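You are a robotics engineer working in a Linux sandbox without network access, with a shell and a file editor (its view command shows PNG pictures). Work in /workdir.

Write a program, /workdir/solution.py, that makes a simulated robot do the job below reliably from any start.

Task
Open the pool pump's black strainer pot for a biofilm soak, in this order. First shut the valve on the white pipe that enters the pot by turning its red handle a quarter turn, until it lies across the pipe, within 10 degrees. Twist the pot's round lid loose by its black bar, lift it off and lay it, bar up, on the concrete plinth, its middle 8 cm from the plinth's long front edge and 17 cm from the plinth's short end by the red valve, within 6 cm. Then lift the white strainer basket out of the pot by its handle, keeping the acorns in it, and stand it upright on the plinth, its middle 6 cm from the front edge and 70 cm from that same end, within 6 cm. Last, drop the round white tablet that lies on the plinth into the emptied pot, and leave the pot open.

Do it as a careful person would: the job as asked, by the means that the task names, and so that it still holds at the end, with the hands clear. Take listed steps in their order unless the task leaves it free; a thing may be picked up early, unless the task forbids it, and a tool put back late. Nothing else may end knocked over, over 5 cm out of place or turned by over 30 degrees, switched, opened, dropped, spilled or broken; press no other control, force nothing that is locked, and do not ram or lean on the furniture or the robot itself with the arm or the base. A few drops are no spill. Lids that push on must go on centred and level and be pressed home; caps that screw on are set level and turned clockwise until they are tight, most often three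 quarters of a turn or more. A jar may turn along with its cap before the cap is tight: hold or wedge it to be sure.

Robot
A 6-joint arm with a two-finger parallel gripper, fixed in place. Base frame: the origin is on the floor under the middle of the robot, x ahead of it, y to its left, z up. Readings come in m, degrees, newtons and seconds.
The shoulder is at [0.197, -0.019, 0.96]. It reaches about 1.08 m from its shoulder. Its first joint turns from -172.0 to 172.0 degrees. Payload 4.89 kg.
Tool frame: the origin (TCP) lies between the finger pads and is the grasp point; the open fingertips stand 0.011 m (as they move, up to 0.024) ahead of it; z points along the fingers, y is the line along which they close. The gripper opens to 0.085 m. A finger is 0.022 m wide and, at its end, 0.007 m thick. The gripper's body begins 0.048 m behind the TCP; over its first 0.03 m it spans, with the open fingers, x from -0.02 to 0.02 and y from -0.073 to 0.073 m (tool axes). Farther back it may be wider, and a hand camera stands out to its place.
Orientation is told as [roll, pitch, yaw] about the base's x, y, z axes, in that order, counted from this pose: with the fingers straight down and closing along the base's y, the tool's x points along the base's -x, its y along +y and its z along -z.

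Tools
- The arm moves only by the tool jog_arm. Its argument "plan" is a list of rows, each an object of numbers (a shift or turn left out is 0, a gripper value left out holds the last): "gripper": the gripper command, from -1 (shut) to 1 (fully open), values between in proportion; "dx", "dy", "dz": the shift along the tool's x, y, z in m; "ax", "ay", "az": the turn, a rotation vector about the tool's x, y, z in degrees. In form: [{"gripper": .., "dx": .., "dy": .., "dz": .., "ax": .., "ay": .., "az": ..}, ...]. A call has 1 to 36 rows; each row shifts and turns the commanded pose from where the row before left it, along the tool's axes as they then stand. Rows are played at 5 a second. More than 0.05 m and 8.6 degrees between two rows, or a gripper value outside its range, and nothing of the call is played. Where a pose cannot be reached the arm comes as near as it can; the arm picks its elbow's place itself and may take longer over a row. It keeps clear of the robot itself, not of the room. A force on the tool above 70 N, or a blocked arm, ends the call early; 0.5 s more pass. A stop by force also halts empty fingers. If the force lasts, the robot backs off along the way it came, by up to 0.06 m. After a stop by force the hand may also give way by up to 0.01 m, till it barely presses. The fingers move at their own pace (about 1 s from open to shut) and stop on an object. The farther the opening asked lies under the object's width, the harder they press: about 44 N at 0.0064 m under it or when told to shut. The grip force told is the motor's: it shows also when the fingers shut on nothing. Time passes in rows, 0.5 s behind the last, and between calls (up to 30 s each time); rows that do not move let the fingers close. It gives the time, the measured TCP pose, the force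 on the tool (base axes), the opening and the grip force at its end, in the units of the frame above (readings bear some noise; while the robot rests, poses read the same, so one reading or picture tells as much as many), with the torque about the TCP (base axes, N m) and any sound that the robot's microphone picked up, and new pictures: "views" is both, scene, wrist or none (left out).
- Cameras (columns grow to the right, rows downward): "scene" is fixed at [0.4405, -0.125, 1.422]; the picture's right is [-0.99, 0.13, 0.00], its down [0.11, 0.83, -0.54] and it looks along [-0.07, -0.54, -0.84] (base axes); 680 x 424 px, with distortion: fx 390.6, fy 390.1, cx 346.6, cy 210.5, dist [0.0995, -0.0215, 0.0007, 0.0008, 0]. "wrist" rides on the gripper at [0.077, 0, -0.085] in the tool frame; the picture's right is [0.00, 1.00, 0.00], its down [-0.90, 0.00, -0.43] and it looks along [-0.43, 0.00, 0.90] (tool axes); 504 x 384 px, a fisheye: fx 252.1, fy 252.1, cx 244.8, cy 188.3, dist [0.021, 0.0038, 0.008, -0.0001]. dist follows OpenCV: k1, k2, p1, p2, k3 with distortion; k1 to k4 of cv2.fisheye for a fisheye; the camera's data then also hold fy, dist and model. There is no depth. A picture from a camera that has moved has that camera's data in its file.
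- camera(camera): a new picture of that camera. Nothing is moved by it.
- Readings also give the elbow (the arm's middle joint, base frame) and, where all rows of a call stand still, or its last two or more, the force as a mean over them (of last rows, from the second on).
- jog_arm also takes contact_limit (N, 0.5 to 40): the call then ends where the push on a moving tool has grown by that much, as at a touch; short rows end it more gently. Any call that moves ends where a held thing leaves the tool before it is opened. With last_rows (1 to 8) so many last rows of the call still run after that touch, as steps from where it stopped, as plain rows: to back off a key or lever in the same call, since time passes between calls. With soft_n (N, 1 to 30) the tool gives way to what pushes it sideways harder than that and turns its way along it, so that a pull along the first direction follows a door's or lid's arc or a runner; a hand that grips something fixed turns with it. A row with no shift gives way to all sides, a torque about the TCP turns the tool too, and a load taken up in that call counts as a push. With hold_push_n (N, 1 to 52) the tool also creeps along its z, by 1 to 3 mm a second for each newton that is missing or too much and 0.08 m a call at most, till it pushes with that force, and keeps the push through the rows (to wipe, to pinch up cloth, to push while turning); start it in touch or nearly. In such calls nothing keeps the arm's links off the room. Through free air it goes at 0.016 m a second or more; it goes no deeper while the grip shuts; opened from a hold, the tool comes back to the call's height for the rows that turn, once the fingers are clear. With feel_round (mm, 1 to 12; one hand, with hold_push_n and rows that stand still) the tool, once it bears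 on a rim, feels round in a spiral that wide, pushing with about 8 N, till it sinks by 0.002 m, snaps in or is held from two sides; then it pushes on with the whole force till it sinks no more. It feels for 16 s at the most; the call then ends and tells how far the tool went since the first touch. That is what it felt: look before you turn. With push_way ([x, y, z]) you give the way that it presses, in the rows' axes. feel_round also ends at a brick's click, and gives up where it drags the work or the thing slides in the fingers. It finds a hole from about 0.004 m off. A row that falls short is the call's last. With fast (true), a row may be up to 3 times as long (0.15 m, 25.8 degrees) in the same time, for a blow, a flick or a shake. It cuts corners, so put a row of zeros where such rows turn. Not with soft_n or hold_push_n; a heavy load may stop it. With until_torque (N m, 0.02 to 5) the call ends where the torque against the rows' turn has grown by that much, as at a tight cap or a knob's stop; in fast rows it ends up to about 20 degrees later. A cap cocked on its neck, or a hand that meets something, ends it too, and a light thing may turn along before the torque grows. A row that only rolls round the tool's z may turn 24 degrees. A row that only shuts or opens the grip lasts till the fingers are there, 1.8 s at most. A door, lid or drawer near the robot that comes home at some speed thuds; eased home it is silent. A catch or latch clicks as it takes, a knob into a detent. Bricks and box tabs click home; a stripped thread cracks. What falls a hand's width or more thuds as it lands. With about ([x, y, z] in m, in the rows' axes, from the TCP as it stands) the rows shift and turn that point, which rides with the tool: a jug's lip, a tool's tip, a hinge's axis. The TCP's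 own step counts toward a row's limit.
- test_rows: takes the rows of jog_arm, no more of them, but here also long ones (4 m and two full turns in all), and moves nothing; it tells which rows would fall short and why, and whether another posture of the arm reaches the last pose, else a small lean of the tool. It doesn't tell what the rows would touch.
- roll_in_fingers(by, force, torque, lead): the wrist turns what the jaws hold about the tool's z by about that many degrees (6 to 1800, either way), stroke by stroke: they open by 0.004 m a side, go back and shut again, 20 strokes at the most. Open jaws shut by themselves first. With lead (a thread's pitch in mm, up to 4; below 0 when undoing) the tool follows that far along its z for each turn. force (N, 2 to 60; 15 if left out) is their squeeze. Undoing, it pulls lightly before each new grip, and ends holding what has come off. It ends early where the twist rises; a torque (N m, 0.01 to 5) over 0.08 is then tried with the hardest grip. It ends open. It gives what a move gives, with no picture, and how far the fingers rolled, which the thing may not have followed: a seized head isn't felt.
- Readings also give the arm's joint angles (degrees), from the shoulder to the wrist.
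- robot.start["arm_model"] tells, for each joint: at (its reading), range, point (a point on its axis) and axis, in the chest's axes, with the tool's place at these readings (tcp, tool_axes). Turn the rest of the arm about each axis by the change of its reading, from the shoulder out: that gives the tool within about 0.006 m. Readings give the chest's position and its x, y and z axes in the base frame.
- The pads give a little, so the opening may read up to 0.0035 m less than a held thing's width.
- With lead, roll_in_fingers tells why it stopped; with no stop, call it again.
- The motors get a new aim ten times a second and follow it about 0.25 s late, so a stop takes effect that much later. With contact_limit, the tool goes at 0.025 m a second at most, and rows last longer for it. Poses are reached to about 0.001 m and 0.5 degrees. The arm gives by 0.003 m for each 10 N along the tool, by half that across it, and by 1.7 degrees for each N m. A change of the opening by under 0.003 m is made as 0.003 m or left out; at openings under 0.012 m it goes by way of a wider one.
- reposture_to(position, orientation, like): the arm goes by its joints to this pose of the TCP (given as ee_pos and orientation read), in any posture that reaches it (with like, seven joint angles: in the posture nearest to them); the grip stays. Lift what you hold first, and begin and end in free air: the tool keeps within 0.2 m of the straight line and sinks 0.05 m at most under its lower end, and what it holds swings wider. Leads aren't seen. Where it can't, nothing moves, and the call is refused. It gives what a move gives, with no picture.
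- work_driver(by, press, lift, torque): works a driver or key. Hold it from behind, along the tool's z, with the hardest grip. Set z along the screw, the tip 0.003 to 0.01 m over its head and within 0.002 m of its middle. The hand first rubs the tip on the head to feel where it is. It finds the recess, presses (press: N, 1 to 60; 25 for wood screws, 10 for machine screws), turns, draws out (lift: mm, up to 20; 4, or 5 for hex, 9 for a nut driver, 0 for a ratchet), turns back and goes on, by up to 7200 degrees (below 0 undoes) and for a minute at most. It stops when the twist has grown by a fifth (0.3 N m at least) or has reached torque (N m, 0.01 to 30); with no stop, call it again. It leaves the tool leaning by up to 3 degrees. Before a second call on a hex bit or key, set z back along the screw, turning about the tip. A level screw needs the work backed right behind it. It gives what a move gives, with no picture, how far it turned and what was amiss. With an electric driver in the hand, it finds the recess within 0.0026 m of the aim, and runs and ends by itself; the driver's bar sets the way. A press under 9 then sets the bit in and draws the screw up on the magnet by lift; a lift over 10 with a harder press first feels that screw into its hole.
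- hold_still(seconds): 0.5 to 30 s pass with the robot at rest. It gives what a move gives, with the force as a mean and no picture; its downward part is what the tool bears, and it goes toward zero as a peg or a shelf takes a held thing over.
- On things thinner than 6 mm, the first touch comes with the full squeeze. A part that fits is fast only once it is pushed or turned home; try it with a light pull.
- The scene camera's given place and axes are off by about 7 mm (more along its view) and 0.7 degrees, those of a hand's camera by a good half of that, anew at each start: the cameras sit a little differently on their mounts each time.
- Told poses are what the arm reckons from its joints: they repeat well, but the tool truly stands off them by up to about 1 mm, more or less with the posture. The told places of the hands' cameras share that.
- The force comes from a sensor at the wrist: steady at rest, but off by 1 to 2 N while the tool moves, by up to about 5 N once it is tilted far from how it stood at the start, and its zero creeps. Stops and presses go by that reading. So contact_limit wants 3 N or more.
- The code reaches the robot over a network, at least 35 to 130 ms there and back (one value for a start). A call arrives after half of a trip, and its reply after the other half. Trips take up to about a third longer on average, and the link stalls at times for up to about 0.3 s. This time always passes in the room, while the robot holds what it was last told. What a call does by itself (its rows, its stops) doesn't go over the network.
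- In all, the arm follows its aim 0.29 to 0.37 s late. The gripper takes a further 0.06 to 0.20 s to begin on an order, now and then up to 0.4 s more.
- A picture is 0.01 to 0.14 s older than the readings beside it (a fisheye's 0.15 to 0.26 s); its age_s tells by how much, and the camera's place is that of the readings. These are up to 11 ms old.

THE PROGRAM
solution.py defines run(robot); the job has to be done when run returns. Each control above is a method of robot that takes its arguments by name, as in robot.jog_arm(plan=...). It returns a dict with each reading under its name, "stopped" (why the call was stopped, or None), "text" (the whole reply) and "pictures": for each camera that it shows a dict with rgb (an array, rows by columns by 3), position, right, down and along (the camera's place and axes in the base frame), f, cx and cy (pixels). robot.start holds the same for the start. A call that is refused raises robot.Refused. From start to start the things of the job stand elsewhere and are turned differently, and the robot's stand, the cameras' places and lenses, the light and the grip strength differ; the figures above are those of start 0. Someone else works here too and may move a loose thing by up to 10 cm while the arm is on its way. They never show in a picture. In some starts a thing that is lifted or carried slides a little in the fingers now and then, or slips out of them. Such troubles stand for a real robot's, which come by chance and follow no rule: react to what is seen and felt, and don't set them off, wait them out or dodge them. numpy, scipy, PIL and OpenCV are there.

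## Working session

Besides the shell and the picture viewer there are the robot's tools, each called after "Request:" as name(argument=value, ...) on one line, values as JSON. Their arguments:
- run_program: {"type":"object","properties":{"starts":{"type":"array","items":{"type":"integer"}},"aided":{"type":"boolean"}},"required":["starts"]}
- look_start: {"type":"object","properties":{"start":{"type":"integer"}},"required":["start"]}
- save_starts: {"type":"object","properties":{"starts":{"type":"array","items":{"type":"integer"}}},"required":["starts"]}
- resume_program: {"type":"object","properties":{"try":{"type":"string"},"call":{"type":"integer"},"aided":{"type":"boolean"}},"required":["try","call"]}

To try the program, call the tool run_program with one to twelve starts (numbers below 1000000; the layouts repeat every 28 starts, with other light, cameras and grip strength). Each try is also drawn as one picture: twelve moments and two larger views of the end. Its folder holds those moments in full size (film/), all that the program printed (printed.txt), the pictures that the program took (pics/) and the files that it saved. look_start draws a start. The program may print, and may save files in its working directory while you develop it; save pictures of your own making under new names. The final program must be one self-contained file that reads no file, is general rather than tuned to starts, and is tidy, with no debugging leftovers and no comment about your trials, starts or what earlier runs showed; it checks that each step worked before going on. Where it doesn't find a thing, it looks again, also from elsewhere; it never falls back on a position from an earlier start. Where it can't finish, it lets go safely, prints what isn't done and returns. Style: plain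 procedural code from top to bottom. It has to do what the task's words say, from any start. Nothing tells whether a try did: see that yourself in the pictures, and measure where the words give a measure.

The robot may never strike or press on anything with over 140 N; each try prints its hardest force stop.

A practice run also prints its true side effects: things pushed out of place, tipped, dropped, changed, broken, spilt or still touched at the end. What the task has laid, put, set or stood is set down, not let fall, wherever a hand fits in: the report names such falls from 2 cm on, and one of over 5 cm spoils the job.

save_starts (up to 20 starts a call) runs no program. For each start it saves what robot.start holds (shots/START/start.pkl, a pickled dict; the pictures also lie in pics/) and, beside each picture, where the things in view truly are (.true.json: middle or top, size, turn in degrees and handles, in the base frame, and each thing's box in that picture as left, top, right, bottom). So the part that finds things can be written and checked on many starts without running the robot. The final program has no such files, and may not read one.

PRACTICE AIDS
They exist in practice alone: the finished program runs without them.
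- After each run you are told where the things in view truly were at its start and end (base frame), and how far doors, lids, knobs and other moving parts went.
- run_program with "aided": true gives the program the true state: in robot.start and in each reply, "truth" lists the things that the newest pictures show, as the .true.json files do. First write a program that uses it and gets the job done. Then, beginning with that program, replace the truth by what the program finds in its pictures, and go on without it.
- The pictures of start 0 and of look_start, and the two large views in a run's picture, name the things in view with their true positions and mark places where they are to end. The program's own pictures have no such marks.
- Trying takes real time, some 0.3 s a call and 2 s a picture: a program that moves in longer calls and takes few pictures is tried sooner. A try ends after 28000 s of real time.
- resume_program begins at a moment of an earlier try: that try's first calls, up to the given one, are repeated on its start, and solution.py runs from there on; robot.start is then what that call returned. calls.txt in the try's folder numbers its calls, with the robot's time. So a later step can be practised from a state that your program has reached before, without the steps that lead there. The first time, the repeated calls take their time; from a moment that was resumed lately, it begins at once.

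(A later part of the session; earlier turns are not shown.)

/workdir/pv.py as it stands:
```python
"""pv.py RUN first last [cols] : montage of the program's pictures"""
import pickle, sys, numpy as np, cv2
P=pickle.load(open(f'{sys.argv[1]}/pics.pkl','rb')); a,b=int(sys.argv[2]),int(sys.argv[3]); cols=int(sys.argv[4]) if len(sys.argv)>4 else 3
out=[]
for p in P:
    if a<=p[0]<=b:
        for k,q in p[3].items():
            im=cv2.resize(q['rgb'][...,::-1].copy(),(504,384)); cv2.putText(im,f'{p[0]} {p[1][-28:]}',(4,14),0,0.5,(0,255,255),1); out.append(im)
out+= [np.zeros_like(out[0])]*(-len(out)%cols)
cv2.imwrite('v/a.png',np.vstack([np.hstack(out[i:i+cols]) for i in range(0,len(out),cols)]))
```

Request:
run_program(starts=[28,29,30,31,32,33,34,35,36,37,39,41], aided=true)

```text
start 28: the program ran to its end; ended at 231 s after 113 calls; force stops 0; side effects: none; picture: runs/018_start28/film.png
truly, at the start (base frame, m): suction valve middle [0.575, -0.585, 0.648], turned to 0.0 degrees (shut -90.0, open 0.0); strainer lid middle [0.417, -0.743, 0.673], turned 45.0 degrees; pump plinth middle [0.11, -1.171, 0.21], turned 45.0 degrees; strainer basket middle [0.417, -0.743, 0.549], turned 45.0 degrees; pump plinth top [0.095, -0.873, 0.42], turned 45.0 degrees; pool tablet middle [-0.004, -0.955, 0.43], turned -59.0 degrees
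truly, at the end (base frame, m): suction valve middle [0.575, -0.603, 0.648], turned to -87.8 degrees (shut -90.0, open 0.0); strainer lid middle [0.495, -0.477, 0.446], turned 135.0 degrees; pump plinth middle [0.11, -1.171, 0.21], turned 45.0 degrees; strainer basket middle [0.13, -0.805, 0.519], turned 135.0 degrees; pump plinth top [0.095, -0.873, 0.42], turned 45.0 degrees; pool tablet middle [0.418, -0.755, 0.46], turned -114.0 degrees
truly, parts that move: suction valve turns from -90 (shut) to 0 (open) degrees: 0 at the start, -87.8 to 0 on the way, -87.8 at the end; feed valve turns from 0 (shut) to 90 (open) degrees: 0 at the start, 0 to 0 on the way, 0 at the end
   down True [0.0001 0.     0.0007]
   down True [-0.0001  0.     -0.0021]
   tablet at [-0.4484  0.1486  0.02  ]
   plan 0.068 (50, 35, 0, 0.0118, 0.0017)
   plan 0 (60, 40, -60, 0.0232, 0.0154)
   tablet at [-0.4231  0.1527  0.02  ]
   plan 0.068 (60, 30, 0, 0.0156, 0.0159)
   in pot 0.002044 3.6846108 4.71204

start 29: the program ran to its end; ended at 196 s after 102 calls; force stops 0; side effects: none; picture: runs/018_start29/film.png
truly, at the start (base frame, m): suction valve middle [0.61, -0.549, 0.648], turned to 0.0 degrees (shut -90.0, open 0.0); strainer lid middle [0.453, -0.707, 0.673], turned 45.0 degrees; pump plinth middle [0.146, -1.136, 0.21], turned 45.0 degrees; strainer basket middle [0.453, -0.707, 0.549], turned 45.0 degrees; pump plinth top [0.131, -0.838, 0.42], turned 45.0 degrees; pool tablet middle [0.064, -0.868, 0.43], turned 66.0 degrees; strainer pot top [0.453, -0.707, 0.45], turned 45.0 degrees
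truly, at the end (base frame, m): suction valve middle [0.611, -0.568, 0.648], turned to -88.6 degrees (shut -90.0, open 0.0); strainer lid middle [0.526, -0.441, 0.446], turned 135.0 degrees; pump plinth middle [0.146, -1.136, 0.21], turned 45.0 degrees; strainer basket middle [0.165, -0.772, 0.519], turned 135.0 degrees; pump plinth top [0.131, -0.838, 0.42], turned 45.0 degrees; pool tablet middle [0.443, -0.695, 0.46], turned 38.0 degrees; strainer pot top [0.453, -0.707, 0.45], turned 45.0 degrees
truly, parts that move: suction valve turns from -90 (shut) to 0 (open) degrees: 0 at the start, -88.6 to 0 on the way, -88.6 at the end; feed valve turns from 0 (shut) to 90 (open) degrees: 0 at the start, 0 to 0 on the way, 0 at the end
   down True [-0.0004 -0.0006  0.0001]
   down True [-0.0002 -0.0002 -0.0015]
   tablet at [-0.3887  0.1641  0.02  ]
   plan 0.068 (120, 35, 0, 0.0195, 0.0229)
   in pot 0.002036 3.4052784 4.3829255

start 30: the program ran to its end; ended at 199 s after 101 calls; force stops 0; side effects: none; picture: runs/018_start30/film.png
truly, at the start (base frame, m): suction valve middle [0.54, -0.549, 0.648], turned to 0.0 degrees (shut -90.0, open 0.0); strainer lid middle [0.382, -0.707, 0.673], turned 45.0 degrees; pump plinth middle [0.075, -1.136, 0.21], turned 45.0 degrees; strainer basket middle [0.382, -0.707, 0.549], turned 45.0 degrees; pump plinth top [0.06, -0.838, 0.42], turned 45.0 degrees; pool tablet middle [-0.038, -0.921, 0.43], turned 76.0 degrees
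truly, at the end (base frame, m): suction valve middle [0.54, -0.568, 0.648], turned to -87.4 degrees (shut -90.0, open 0.0); strainer lid middle [0.457, -0.444, 0.446], turned 135.0 degrees; pump plinth middle [0.075, -1.136, 0.21], turned 45.0 degrees; strainer basket middle [0.092, -0.77, 0.519], turned 135.0 degrees; pump plinth top [0.06, -0.838, 0.42], turned 45.0 degrees; pool tablet middle [0.371, -0.699, 0.46], turned 116.0 degrees
truly, parts that move: suction valve turns from -90 (shut) to 0 (open) degrees: 0 at the start, -87.4 to 0 on the way, -87.4 at the end; feed valve turns from 0 (shut) to 90 (open) degrees: 0 at the start, 0 to 0 on the way, 0 at the end
   down True [-0.0003 -0.0006  0.0005]
   down True [-0.0003 -0.0001  0.0001]
   tablet at [-0.4498  0.1463  0.02  ]
   plan 0.068 (60, 30, 0, 0.0314, 0.0211)
   in pot 0.00198 3.3978481 4.3829446

start 31: the program ran to its end; ended at 222 s after 119 calls; force stops 0; side effects: none; picture: runs/018_start31/film.png
truly, at the start (base frame, m): suction valve middle [0.646, -0.514, 0.648], turned to 0.0 degrees (shut -90.0, open 0.0); strainer lid middle [0.488, -0.672, 0.673], turned 45.0 degrees; pump plinth middle [0.181, -1.101, 0.21], turned 45.0 degrees; strainer basket middle [0.488, -0.672, 0.549], turned 45.0 degrees; pump plinth top [0.166, -0.803, 0.42], turned 45.0 degrees; pool tablet middle [0.097, -0.845, 0.43], turned -161.0 degrees
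truly, at the end (base frame, m): suction valve middle [0.646, -0.532, 0.648], turned to -87.5 degrees (shut -90.0, open 0.0); strainer lid middle [0.567, -0.404, 0.446], turned 135.0 degrees; pump plinth middle [0.181, -1.101, 0.21], turned 45.0 degrees; strainer basket middle [0.202, -0.732, 0.519], turned 135.0 degrees; pump plinth top [0.166, -0.803, 0.42], turned 45.0 degrees
truly, parts that move: suction valve turns from -90 (shut) to 0 (open) degrees: 0 at the start, -87.5 to 0 on the way, -87.5 at the end; feed valve turns from 0 (shut) to 90 (open) degrees: 0 at the start, 0 to 0 on the way, 0 at the end
   down True [-0.0004  0.0004  0.0006]
   !! 65 stand_basket>carry>glide stopped in row 9: the held thing left the tool; the commanded pose is now the measured one []
   !! 73 stand_basket>carry>glide stopped in row 6: the held thing left the tool; the commanded pose is now the measured one []
   down True [-0.0002 -0.0001 -0.0075]
   tablet at [-0.3989  0.1522  0.02  ]
   plan 0.068 (120, 30, 0, 0.0286, 0.0502)
   in pot 0.002108 3.5657487 4.6053085

start 32: the program ran to its end; ended at 192 s after 101 calls; force stops 0; side effects: none; picture: runs/018_start32/film.png
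truly, at the start (base frame, m): suction valve middle [0.575, -0.585, 0.648], turned to 0.0 degrees (shut -90.0, open 0.0); strainer lid middle [0.417, -0.743, 0.673], turned 45.0 degrees; pump plinth middle [0.11, -1.171, 0.21], turned 45.0 degrees; strainer basket middle [0.417, -0.743, 0.549], turned 45.0 degrees; pump plinth top [0.095, -0.873, 0.42], turned 45.0 degrees; pool tablet middle [-0.009, -0.934, 0.43], turned 75.0 degrees
truly, at the end (base frame, m): suction valve middle [0.576, -0.603, 0.648], turned to -86.2 degrees (shut -90.0, open 0.0); strainer lid middle [0.496, -0.476, 0.446], turned 135.0 degrees; pump plinth middle [0.11, -1.171, 0.21], turned 45.0 degrees; strainer basket middle [0.131, -0.804, 0.519], turned 135.0 degrees; pool tablet middle [0.415, -0.742, 0.46], turned 109.0 degrees
truly, parts that move: suction valve turns from -90 (shut) to 0 (open) degrees: 0 at the start, -86.2 to 0 on the way, -86.2 at the end; feed valve turns from 0 (shut) to 90 (open) degrees: 0 at the start, 0 to 0 on the way, 0 at the end
   down True [-0.0003 -0.0003 -0.0002]
   down True [-0.0003 -0.0004  0.0074]
   tablet at [-0.4381  0.1643  0.02  ]
   plan 0.068 (60, 35, 0, 0.0271, 0.0171)
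   in pot 0.002064 3.580216 4.591993

start 33: the program ran to its end; ended at 206 s after 101 calls; force stops 0; side effects: none; picture: runs/018_start33/film.png
truly, at the start (base frame, m): suction valve middle [0.575, -0.585, 0.648], turned to 0.0 degrees (shut -90.0, open 0.0); strainer lid middle [0.417, -0.742, 0.673], turned 45.0 degrees; pump plinth middle [0.111, -1.171, 0.21], turned 45.0 degrees; strainer basket middle [0.417, -0.742, 0.549], turned 45.0 degrees; pump plinth top [0.095, -0.873, 0.42], turned 45.0 degrees; pool tablet middle [0.021, -0.896, 0.43], turned -2.0 degrees; strainer pot top [0.417, -0.742, 0.45], turned 45.0 degrees
truly, at the end (base frame, m): suction valve middle [0.575, -0.603, 0.648], turned to -87.9 degrees (shut -90.0, open 0.0); strainer lid middle [0.497, -0.476, 0.446], turned 135.0 degrees; pump plinth middle [0.111, -1.171, 0.21], turned 45.0 degrees; strainer basket middle [0.13, -0.802, 0.519], turned 135.0 degrees; pump plinth top [0.095, -0.873, 0.42], turned 45.0 degrees; pool tablet middle [0.45, -0.775, 0.46], turned 136.0 degrees; strainer pot top [0.417, -0.742, 0.45], turned 45.0 degrees
truly, parts that move: suction valve turns from -90 (shut) to 0 (open) degrees: 0 at the start, -87.9 to 0 on the way, -87.9 at the end; feed valve turns from 0 (shut) to 90 (open) degrees: 0 at the start, 0 to 0 on the way, 0 at the end
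   down True [-0.0002 -0.0005  0.0002]
   down True [-0.0008 -0.0001 -0.0007]
   tablet at [-0.3903  0.1704  0.02  ]
   plan 0.068 (100, 50, 0, 0.0117, 0.0136)
   in pot 0.001972 3.4184167 4.455937

start 34: the program ran to its end; ended at 196 s after 102 calls; force stops 0; side effects: none; picture: runs/018_start34/film.png
truly, at the start (base frame, m): suction valve middle [0.54, -0.549, 0.648], turned to 0.0 degrees (shut -90.0, open 0.0); strainer lid middle [0.382, -0.707, 0.673], turned 45.0 degrees; pump plinth middle [0.075, -1.136, 0.21], turned 45.0 degrees; strainer basket middle [0.382, -0.707, 0.549], turned 45.0 degrees; pump plinth top [0.06, -0.838, 0.42], turned 45.0 degrees; pool tablet middle [-0.055, -0.89, 0.43], turned 124.0 degrees
truly, at the end (base frame, m): suction valve middle [0.54, -0.568, 0.648], turned to -88.5 degrees (shut -90.0, open 0.0); strainer lid middle [0.462, -0.445, 0.446], turned 135.0 degrees; pump plinth middle [0.075, -1.136, 0.21], turned 45.0 degrees; strainer basket middle [0.095, -0.772, 0.519], turned 135.0 degrees; pool tablet middle [0.371, -0.699, 0.46], turned 115.0 degrees; strainer pot top [0.382, -0.707, 0.45], turned 45.0 degrees
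truly, parts that move: suction valve turns from -90 (shut) to 0 (open) degrees: 0 at the start, -88.5 to 0 on the way, -88.5 at the end; feed valve turns from 0 (shut) to 90 (open) degrees: 0 at the start, 0 to 0 on the way, 0 at the end
   down True [0.0002 0.0001 0.0007]
   down True [ 0.0003 -0.001   0.0014]
   tablet at [-0.4385  0.1783  0.02  ]
   plan 0.068 (70, 30, 0, 0.032, 0.0414)
   in pot 0.001992 3.5417595 4.5204687

start 35: the program ran to its end; ended at 203 s after 102 calls; force stops 0; side effects: none; picture: runs/018_start35/film.png
truly, at the start (base frame, m): suction valve middle [0.61, -0.549, 0.648], turned to 0.0 degrees (shut -90.0, open 0.0); strainer lid middle [0.453, -0.707, 0.673], turned 45.0 degrees; pump plinth middle [0.146, -1.136, 0.21], turned 45.0 degrees; strainer basket middle [0.453, -0.707, 0.549], turned 45.0 degrees; pump plinth top [0.131, -0.838, 0.42], turned 45.0 degrees; pool tablet middle [0.02, -0.89, 0.43], turned 134.0 degrees
truly, at the end (base frame, m): suction valve middle [0.611, -0.568, 0.648], turned to -88.2 degrees (shut -90.0, open 0.0); strainer lid middle [0.525, -0.441, 0.446], turned 135.0 degrees; pump plinth middle [0.146, -1.136, 0.21], turned 45.0 degrees; strainer basket middle [0.162, -0.771, 0.519], turned 135.0 degrees; pump plinth top [0.131, -0.838, 0.42], turned 45.0 degrees; pool tablet middle [0.453, -0.709, 0.46], turned -176.0 degrees
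truly, parts that move: suction valve turns from -90 (shut) to 0 (open) degrees: 0 at the start, -88.2 to 0 on the way, -88.2 at the end; feed valve turns from 0 (shut) to 90 (open) degrees: 0 at the start, 0 to 0 on the way, 0 at the end
   down True [ 0.0003  0.0007 -0.001 ]
   down True [-0.0003 -0.     -0.0016]
   tablet at [-0.4369  0.176   0.02  ]
   plan 0.068 (80, 25, 0, 0.035, 0.0399)
   in pot 0.00202 3.4831085 4.548189

start 36: the program ran to its end; ended at 245 s after 123 calls; force stops 0; side effects: none; picture: runs/018_start36/film.png
truly, at the start (base frame, m): suction valve middle [0.646, -0.514, 0.648], turned to 0.0 degrees (shut -90.0, open 0.0); strainer lid middle [0.488, -0.672, 0.673], turned 45.0 degrees; pump plinth middle [0.181, -1.101, 0.21], turned 45.0 degrees; strainer basket middle [0.488, -0.672, 0.549], turned 45.0 degrees; pump plinth top [0.166, -0.803, 0.42], turned 45.0 degrees; pool tablet middle [0.1, -0.88, 0.43], turned 174.0 degrees; strainer pot top [0.488, -0.672, 0.45], turned 45.0 degrees
truly, at the end (base frame, m): suction valve middle [0.646, -0.533, 0.648], turned to -89.0 degrees (shut -90.0, open 0.0); strainer lid middle [0.567, -0.407, 0.446], turned 135.0 degrees; pump plinth middle [0.181, -1.101, 0.21], turned 45.0 degrees; strainer basket middle [0.199, -0.733, 0.519], turned 135.0 degrees; pool tablet middle [0.462, -0.645, 0.46], turned 142.0 degrees; strainer pot top [0.488, -0.672, 0.45], turned 45.0 degrees
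truly, parts that move: suction valve turns from -90 (shut) to 0 (open) degrees: 0 at the start, -89 to 0 on the way, -89 at the end; feed valve turns from 0 (shut) to 90 (open) degrees: 0 at the start, 0 to 0 on the way, 0 at the end
   down True [-0.0003 -0.0006  0.0001]
   !! 65 stand_basket>carry>glide stopped in row 6: the held thing left the tool; the commanded pose is now the measured one []
   down True [-0.0009 -0.0001 -0.0081]
   tablet at [-0.4211  0.1273  0.02  ]
   plan 0.068 (100, 25, 0, 0.0324, 0.0389)
   !! 94 drop_tablet>pick_tablet>move>glide stopped in row 6: the held thing left the tool; the commanded pose is now the measured one []
   tablet at [-0.4169  0.1333  0.02  ]
   plan 0.068 (100, 20, 0, 0.027, 0.0401)
   in pot 0.0019479999999999999 3.6666746 4.5104327

start 37: the program ran to its end; ended at 203 s after 101 calls; force stops 0; side effects: none; picture: runs/018_start37/film.png
truly, at the start (base frame, m): suction valve middle [0.681, -0.549, 0.648], turned to 0.0 degrees (shut -90.0, open 0.0); strainer lid middle [0.523, -0.707, 0.673], turned 45.0 degrees; pump plinth middle [0.217, -1.136, 0.21], turned 45.0 degrees; strainer basket middle [0.523, -0.707, 0.549], turned 45.0 degrees; pump plinth top [0.202, -0.838, 0.42], turned 45.0 degrees; pool tablet middle [0.132, -0.865, 0.43], turned -90.0 degrees
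truly, at the end (base frame, m): suction valve middle [0.682, -0.568, 0.648], turned to -87.3 degrees (shut -90.0, open 0.0); strainer lid middle [0.6, -0.438, 0.446], turned 135.0 degrees; pump plinth middle [0.217, -1.136, 0.21], turned 45.0 degrees; strainer basket middle [0.236, -0.769, 0.519], turned 135.0 degrees; pump plinth top [0.202, -0.838, 0.42], turned 45.0 degrees; pool tablet middle [0.485, -0.67, 0.475], turned -137.0 degrees
truly, parts that move: suction valve turns from -90 (shut) to 0 (open) degrees: 0 at the start, -87.3 to 0 on the way, -87.3 at the end; feed valve turns from 0 (shut) to 90 (open) degrees: 0 at the start, 0 to 0 on the way, 0 at the end
   down True [0.0015 0.0005 0.001 ]
   down True [0.0002 0.0001 0.    ]
   tablet at [-0.3895  0.1678  0.02  ]
   plan 0.068 (110, 45, 0, 0.02, 0.039)
   in pot 0.000624 3.4977155 4.1149673

start 39: the program ran to its end; ended at 205 s after 101 calls; force stops 0; side effects: none; picture: runs/018_start39/film.png
truly, at the start (base frame, m): suction valve middle [0.61, -0.549, 0.648], turned to 0.0 degrees (shut -90.0, open 0.0); strainer lid middle [0.453, -0.707, 0.673], turned 45.0 degrees; pump plinth middle [0.146, -1.136, 0.21], turned 45.0 degrees; strainer basket middle [0.453, -0.707, 0.549], turned 45.0 degrees; pump plinth top [0.131, -0.838, 0.42], turned 45.0 degrees; pool tablet middle [0.088, -0.927, 0.43], turned -90.0 degrees
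truly, at the end (base frame, m): suction valve middle [0.611, -0.568, 0.648], turned to -87.7 degrees (shut -90.0, open 0.0); strainer lid middle [0.53, -0.443, 0.446], turned 135.0 degrees; pump plinth middle [0.146, -1.136, 0.21], turned 45.0 degrees; strainer basket middle [0.163, -0.768, 0.519], turned 134.0 degrees; pool tablet middle [0.424, -0.676, 0.46], turned -113.0 degrees; strainer pot top [0.453, -0.707, 0.45], turned 45.0 degrees
truly, parts that move: suction valve turns from -90 (shut) to 0 (open) degrees: 0 at the start, -87.7 to 0 on the way, -87.7 at the end; feed valve turns from 0 (shut) to 90 (open) degrees: 0 at the start, 0 to 0 on the way, 0 at the end
   down True [-0.0004 -0.0003  0.0141]
   down True [-0.0005  0.0002 -0.0084]
   tablet at [-0.4142  0.0991  0.02  ]
   plan 0.068 (90, 35, 0, 0.0144, 0.0109)
   in pot 0.0017079999999999999 3.549151 4.386748

start 41: the program ran to its end; ended at 198 s after 101 calls; force stops 0; side effects: none; picture: runs/018_start41/film.png
truly, at the start (base frame, m): suction valve middle [0.61, -0.549, 0.648], turned to 0.0 degrees (shut -90.0, open 0.0); strainer lid middle [0.452, -0.707, 0.673], turned 45.0 degrees; pump plinth middle [0.146, -1.136, 0.21], turned 45.0 degrees; strainer basket middle [0.452, -0.707, 0.549], turned 45.0 degrees; pump plinth top [0.131, -0.838, 0.42], turned 45.0 degrees; pool tablet middle [0.082, -0.933, 0.43], turned -73.0 degrees
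truly, at the end (base frame, m): suction valve middle [0.611, -0.568, 0.648], turned to -86.3 degrees (shut -90.0, open 0.0); strainer lid middle [0.529, -0.442, 0.446], turned 135.0 degrees; pump plinth middle [0.146, -1.136, 0.21], turned 45.0 degrees; strainer basket middle [0.164, -0.77, 0.519], turned 135.0 degrees; pump plinth top [0.131, -0.838, 0.42], turned 45.0 degrees; pool tablet middle [0.465, -0.711, 0.46], turned -119.0 degrees
truly, parts that move: suction valve turns from -90 (shut) to 0 (open) degrees: 0 at the start, -86.3 to 0 on the way, -86.3 at the end; feed valve turns from 0 (shut) to 90 (open) degrees: 0 at the start, 0 to 0 on the way, 0 at the end
   down True [ 0.0004 -0.0004 -0.0002]
   down True [ 0.0001 -0.0002 -0.0014]
   tablet at [-0.4234  0.1008  0.02  ]
   plan 0.068 (80, 40, 0, 0.011, 0.0124)
   in pot 0.002 3.2419813 4.2267194
```

```bash
cd /workdir; sed -n '/^5[89] /,/^9[0-5] /p' runs/018_start31/calls_log.txt | cut -c1-260 | head -90; python pv.py runs/018_start31 58 119 4
```

```text
58 103.2 lay_lid>locate_lid>look 1 [0.2429 0.1347 0.3591] [-0.1, -0.1, -44.8] F [0.7, 0.2, -0.3] T [-0.03, 0.12, -0.01] gap 0.0456 0.1 el 97.9 -5.7  
      truth [(' valve', [0.209, -0.012, 0.228], -87.5, None), ('er lid', [0.243, 0.135, 0.026], 135.0, 0), ('basket', [-0.002, 0.0, 0.129], 45.0, 0), ('tablet', [-0.401, 0.153, 0.01], -161.0, 0)]
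   round 0.0785 0.88
   bar 0.54 135.0 0.0
   lid [0.2464 0.1346 0.0325] 135.0
Done: laying the lid aside
59 106.6 locate_basket>over_pump>travel>move>glide 13 [-0.0007  0.0008  0.3292] [-0.1, 0.1, -135.8] F [0.3, -0.7, -0.3] T [0.09, 0.06, -0.02] gap 0.0456 0.1 el 66.1 68.6  
60 107.5 stand_basket>locate_basket>look 1 [-3.000e-04  8.000e-04  3.294e-01] [0.0, 0.0, -135.6] F [0.2, -0.7, -0.2] T [0.1, 0.04, -0.01] gap 0.0456 0.1 el 66.2 68.5  
      truth [(' valve', [0.209, -0.012, 0.228], -87.5, None), ('er lid', [0.243, 0.135, 0.026], 135.0, 0), ('basket', [-0.002, 0.0, 0.129], 45.0, 0), ('tablet', [-0.401, 0.153, 0.01], -161.0, 0)]
   round 0.0675 0.65
   bar 0.86 45.0 0.001
   basket [-1.000e-04  1.400e-03  2.232e-01] 45.0
61 108.8 stand_basket>set_opening 1 [-3.000e-04  8.000e-04  3.294e-01] [0.0, 0.0, -135.6] F [0.3, -0.6, -0.2] T [0.08, 0.05, -0.01] gap 0.0363 0.0 el 66.2 68.5  
62 109.9 stand_basket>travel>move>glide 2 [-0.      0.0015  0.2614] [0.0, 0.0, -135.1] F [0.1, -0.1, -0.3] T [0.0, 0.04, 0.01] gap 0.0363 0.1 el 66.2 68.0  
63 112.8 stand_basket>feel>glide 11 [-2.000e-04  1.900e-03  2.113e-01] [0.0, 0.0, -135.1] F [0.1, 0.0, 0.4] T [-0.04, 0.03, 0.0] gap 0.0363 0.1 el 65.2 68.0  
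64 114.3 stand_basket>set_opening 1 [-0.0003  0.0019  0.2107] [0.0, 0.0, -135.1] F [0.5, 0.1, 0.0] T [-0.02, 0.06, 0.01] gap 0.0087 23.7 el 65.2 68.0  
65 116.6 stand_basket>carry>glide 17 [-0.      0.0019  0.3433] [-0.2, 0.1, -135.1] F [0.1, -0.2, -0.8] T [0.02, 0.02, 0.01] gap 0.0 20.5 el 65.9 67.9  stopped in row 9: the held thing left the tool; the commanded pose is now the measured one
   !! 65 stand_basket>carry>glide stopped in row 9: the held thing left the tool; the commanded pose is now the measured one []
66 118.1 stand_basket>set_opening 1 [-0.      0.0019  0.3431] [-0.3, 0.1, -135.1] F [-0.1, -0.4, -0.4] T [0.07, 0.01, 0.0] gap 0.036 0.1 el 65.9 67.9  
67 119.0 locate_basket>over_pump>travel>move>glide 1 [-2.000e-04  2.100e-03  3.298e-01] [0.2, -0.1, -135.1] F [0.3, 0.0, 0.2] T [0.01, 0.06, -0.01] gap 0.036 0.0 el 66.6 68.0  
68 119.9 stand_basket>locate_basket>look 1 [-2.0e-04  2.1e-03  3.3e-01] [0.2, -0.1, -135.1] F [0.2, -0.4, 0.2] T [0.05, 0.05, 0.01] gap 0.036 0.0 el 66.6 67.9  
      truth [(' valve', [0.209, -0.012, 0.228], -87.5, None), ('er lid', [0.243, 0.135, 0.026], 135.0, 0), ('basket', [-0.006, -0.001, 0.129], 41.0, 0), ('tablet', [-0.401, 0.153, 0.01], -161.0, 0)]
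   round 0.0675 0.62
   bar 0.83 41.0 0.001
   basket [-0.004  -0.0007  0.223 ] 41.0
69 120.8 stand_basket>set_opening 1 [-2.0e-04  2.1e-03  3.3e-01] [0.2, -0.1, -135.1] F [0.2, 0.0, 0.2] T [0.01, 0.05, 0.0] gap 0.036 0.0 el 66.6 67.9  
70 121.9 stand_basket>travel>move>glide 2 [-0.0035 -0.0007  0.2617] [-0.2, 0.1, -139.1] F [-0.3, 0.2, 0.0] T [-0.03, -0.01, -0.01] gap 0.036 0.1 el 65.2 71.8  
71 124.8 stand_basket>feel>glide 11 [-0.005  -0.0008  0.2102] [-0.1, 0.0, -139.1] F [0.1, 0.4, 0.2] T [-0.06, 0.03, 0.01] gap 0.036 0.1 el 64.0 71.7  
72 126.3 stand_basket>set_opening 1 [-0.005  -0.0008  0.2099] [-0.2, 0.1, -139.1] F [0.1, 0.4, 0.1] T [-0.05, 0.03, 0.01] gap 0.0096 22.1 el 64.0 71.7  
73 128.0 stand_basket>carry>glide 17 [-4.500e-03  2.000e-04  2.921e-01] [-0.1, 0.0, -139.1] F [0.5, -0.5, -0.3] T [0.06, 0.09, -0.01] gap 0.0 20.6 el 65.8 71.7  stopped in row 6: the held thing left the tool; the commanded pose is now the measured one
   !! 73 stand_basket>carry>glide stopped in row 6: the held thing left the tool; the commanded pose is now the measured one []
74 129.4 stand_basket>set_opening 1 [-4.500e-03  1.000e-04  2.921e-01] [-0.1, 0.0, -139.1] F [0.5, -0.5, -0.1] T [0.07, 0.09, 0.0] gap 0.036 0.1 el 65.7 71.7  
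75 130.4 stand_basket>rise>move>glide 1 [-4.700e-03  2.000e-04  3.006e-01] [-0.1, 0.0, -139.1] F [-0.2, -0.5, -0.4] T [0.05, -0.01, 0.0] gap 0.036 0.2 el 65.7 71.7  
76 131.2 locate_basket>over_pump>travel>move>glide 1 [-4.800e-03  1.000e-04  3.301e-01] [-0.1, 0.0, -135.4] F [0.4, -0.3, 0.1] T [0.04, 0.08, 0.0] gap 0.036 0.0 el 65.6 68.0  
77 132.1 stand_basket>locate_basket>look 1 [-4.8e-03  1.0e-04  3.3e-01] [-0.2, 0.1, -135.4] F [0.6, -0.1, 0.0] T [0.0, 0.1, -0.01] gap 0.036 0.0 el 65.5 68.0  
      truth [(' valve', [0.209, -0.012, 0.228], -87.5, None), ('er lid', [0.243, 0.135, 0.026], 135.0, 0), ('basket', [0.002, -0.001, 0.129], 41.0, 0), ('tablet', [-0.401, 0.153, 0.01], -161.0, 0)]
   round 0.0675 0.65
   bar 0.79 40.0 0.001
   basket [ 3.400e-03 -1.000e-04  2.228e-01] 40.0
78 133.1 stand_basket>set_opening 1 [-4.8e-03  1.0e-04  3.3e-01] [-0.1, 0.1, -135.4] F [0.3, -0.1, -0.1] T [0.03, 0.08, 0.0] gap 0.036 0.2 el 65.5 68.0  
79 134.2 stand_basket>travel>move>glide 2 [ 4.000e-03 -2.000e-04  2.606e-01] [0.2, -0.1, -139.7] F [-0.1, -0.2, 0.4] T [0.01, 0.01, 0.02] gap 0.036 0.2 el 66.3 72.9  
80 136.9 stand_basket>feel>glide 10 [0.0029 0.     0.2105] [0.2, -0.1, -139.7] F [0.2, -0.3, 0.2] T [0.03, 0.04, 0.01] gap 0.036 0.1 el 65.1 72.8  
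81 138.4 stand_basket>set_opening 1 [0.0029 0.     0.21  ] [0.2, -0.1, -139.7] F [0.0, -0.2, -0.2] T [0.02, 0.02, 0.01] gap 0.0099 22.3 el 65.1 72.8  
82 142.5 stand_basket>carry>glide 17 [ 0.0025 -0.0011  0.4723] [0.2, -0.1, -139.7] F [0.2, 0.2, -1.5] T [-0.04, 0.05, 0.0] gap 0.0096 20.5 el 60.3 72.8  
83 147.0 stand_basket>carry>glide 19 [0.0039 0.1655 0.4717] [-0.1, 0.2, -45.4] F [-0.2, -0.2, -1.6] T [0.02, -0.02, 0.0] gap 0.0063 21.8 el 95.6 -26.9  
84 149.9 stand_basket>carry>glide 11 [-0.16    0.1763  0.4399] [-0.1, 0.1, -45.4] F [0.7, 0.4, -1.7] T [-0.04, 0.12, 0.0] gap 0.0063 21.8 el 87.6 -39.6  
85 153.2 stand_basket>carry>glide 13 [-0.2452  0.1661  0.252 ] [-0.1, 0.0, -45.4] F [0.3, 0.0, -1.3] T [0.01, 0.06, 0.02] gap 0.0063 22.3 el 79.6 -44.2  
86 154.5 stand_basket>carry>glide 3 [-0.2457  0.1578  0.2208] [-0.1, 0.0, -45.4] F [0.0, 0.2, -1.0] T [-0.03, 0.03, 0.01] gap 0.0063 21.7 el 77.3 -43.8  
87 158.9 stand_basket>set_down>feel>glide 18 [-0.2462  0.1579  0.1735] [-0.2, 0.0, -45.5] F [-0.6, 0.0, 0.6] T [0.01, 0.04, 0.01] gap 0.0063 21.5 el 75.6 -43.8  stopped in row 18: the force on the tool changed by as much as was asked; the commanded pose now li
   down True [-0.0002 -0.0001 -0.0075]
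88 160.4 stand_basket>set_down>set_opening 1 [-0.2461  0.1579  0.1735] [-0.2, 0.0, -45.5] F [0.2, -0.2, -0.1] T [0.04, 0.06, 0.01] gap 0.0339 0.0 el 75.6 -43.8  
89 161.9 stand_basket>set_opening 1 [-0.2461  0.1579  0.1735] [-0.2, 0.0, -45.5] F [0.1, -0.3, 0.0] T [0.05, 0.03, 0.01] gap 0.0372 0.0 el 75.6 -43.8  
90 163.8 stand_basket>rise>move>glide 6 [-0.2457  0.1582  0.3   ] [-0.2, 0.0, -45.5] F [0.0, -0.2, -0.2] T [0.02, 0.02, -0.01] gap 0.0372 0.1 el 78.5 -43.8  
```

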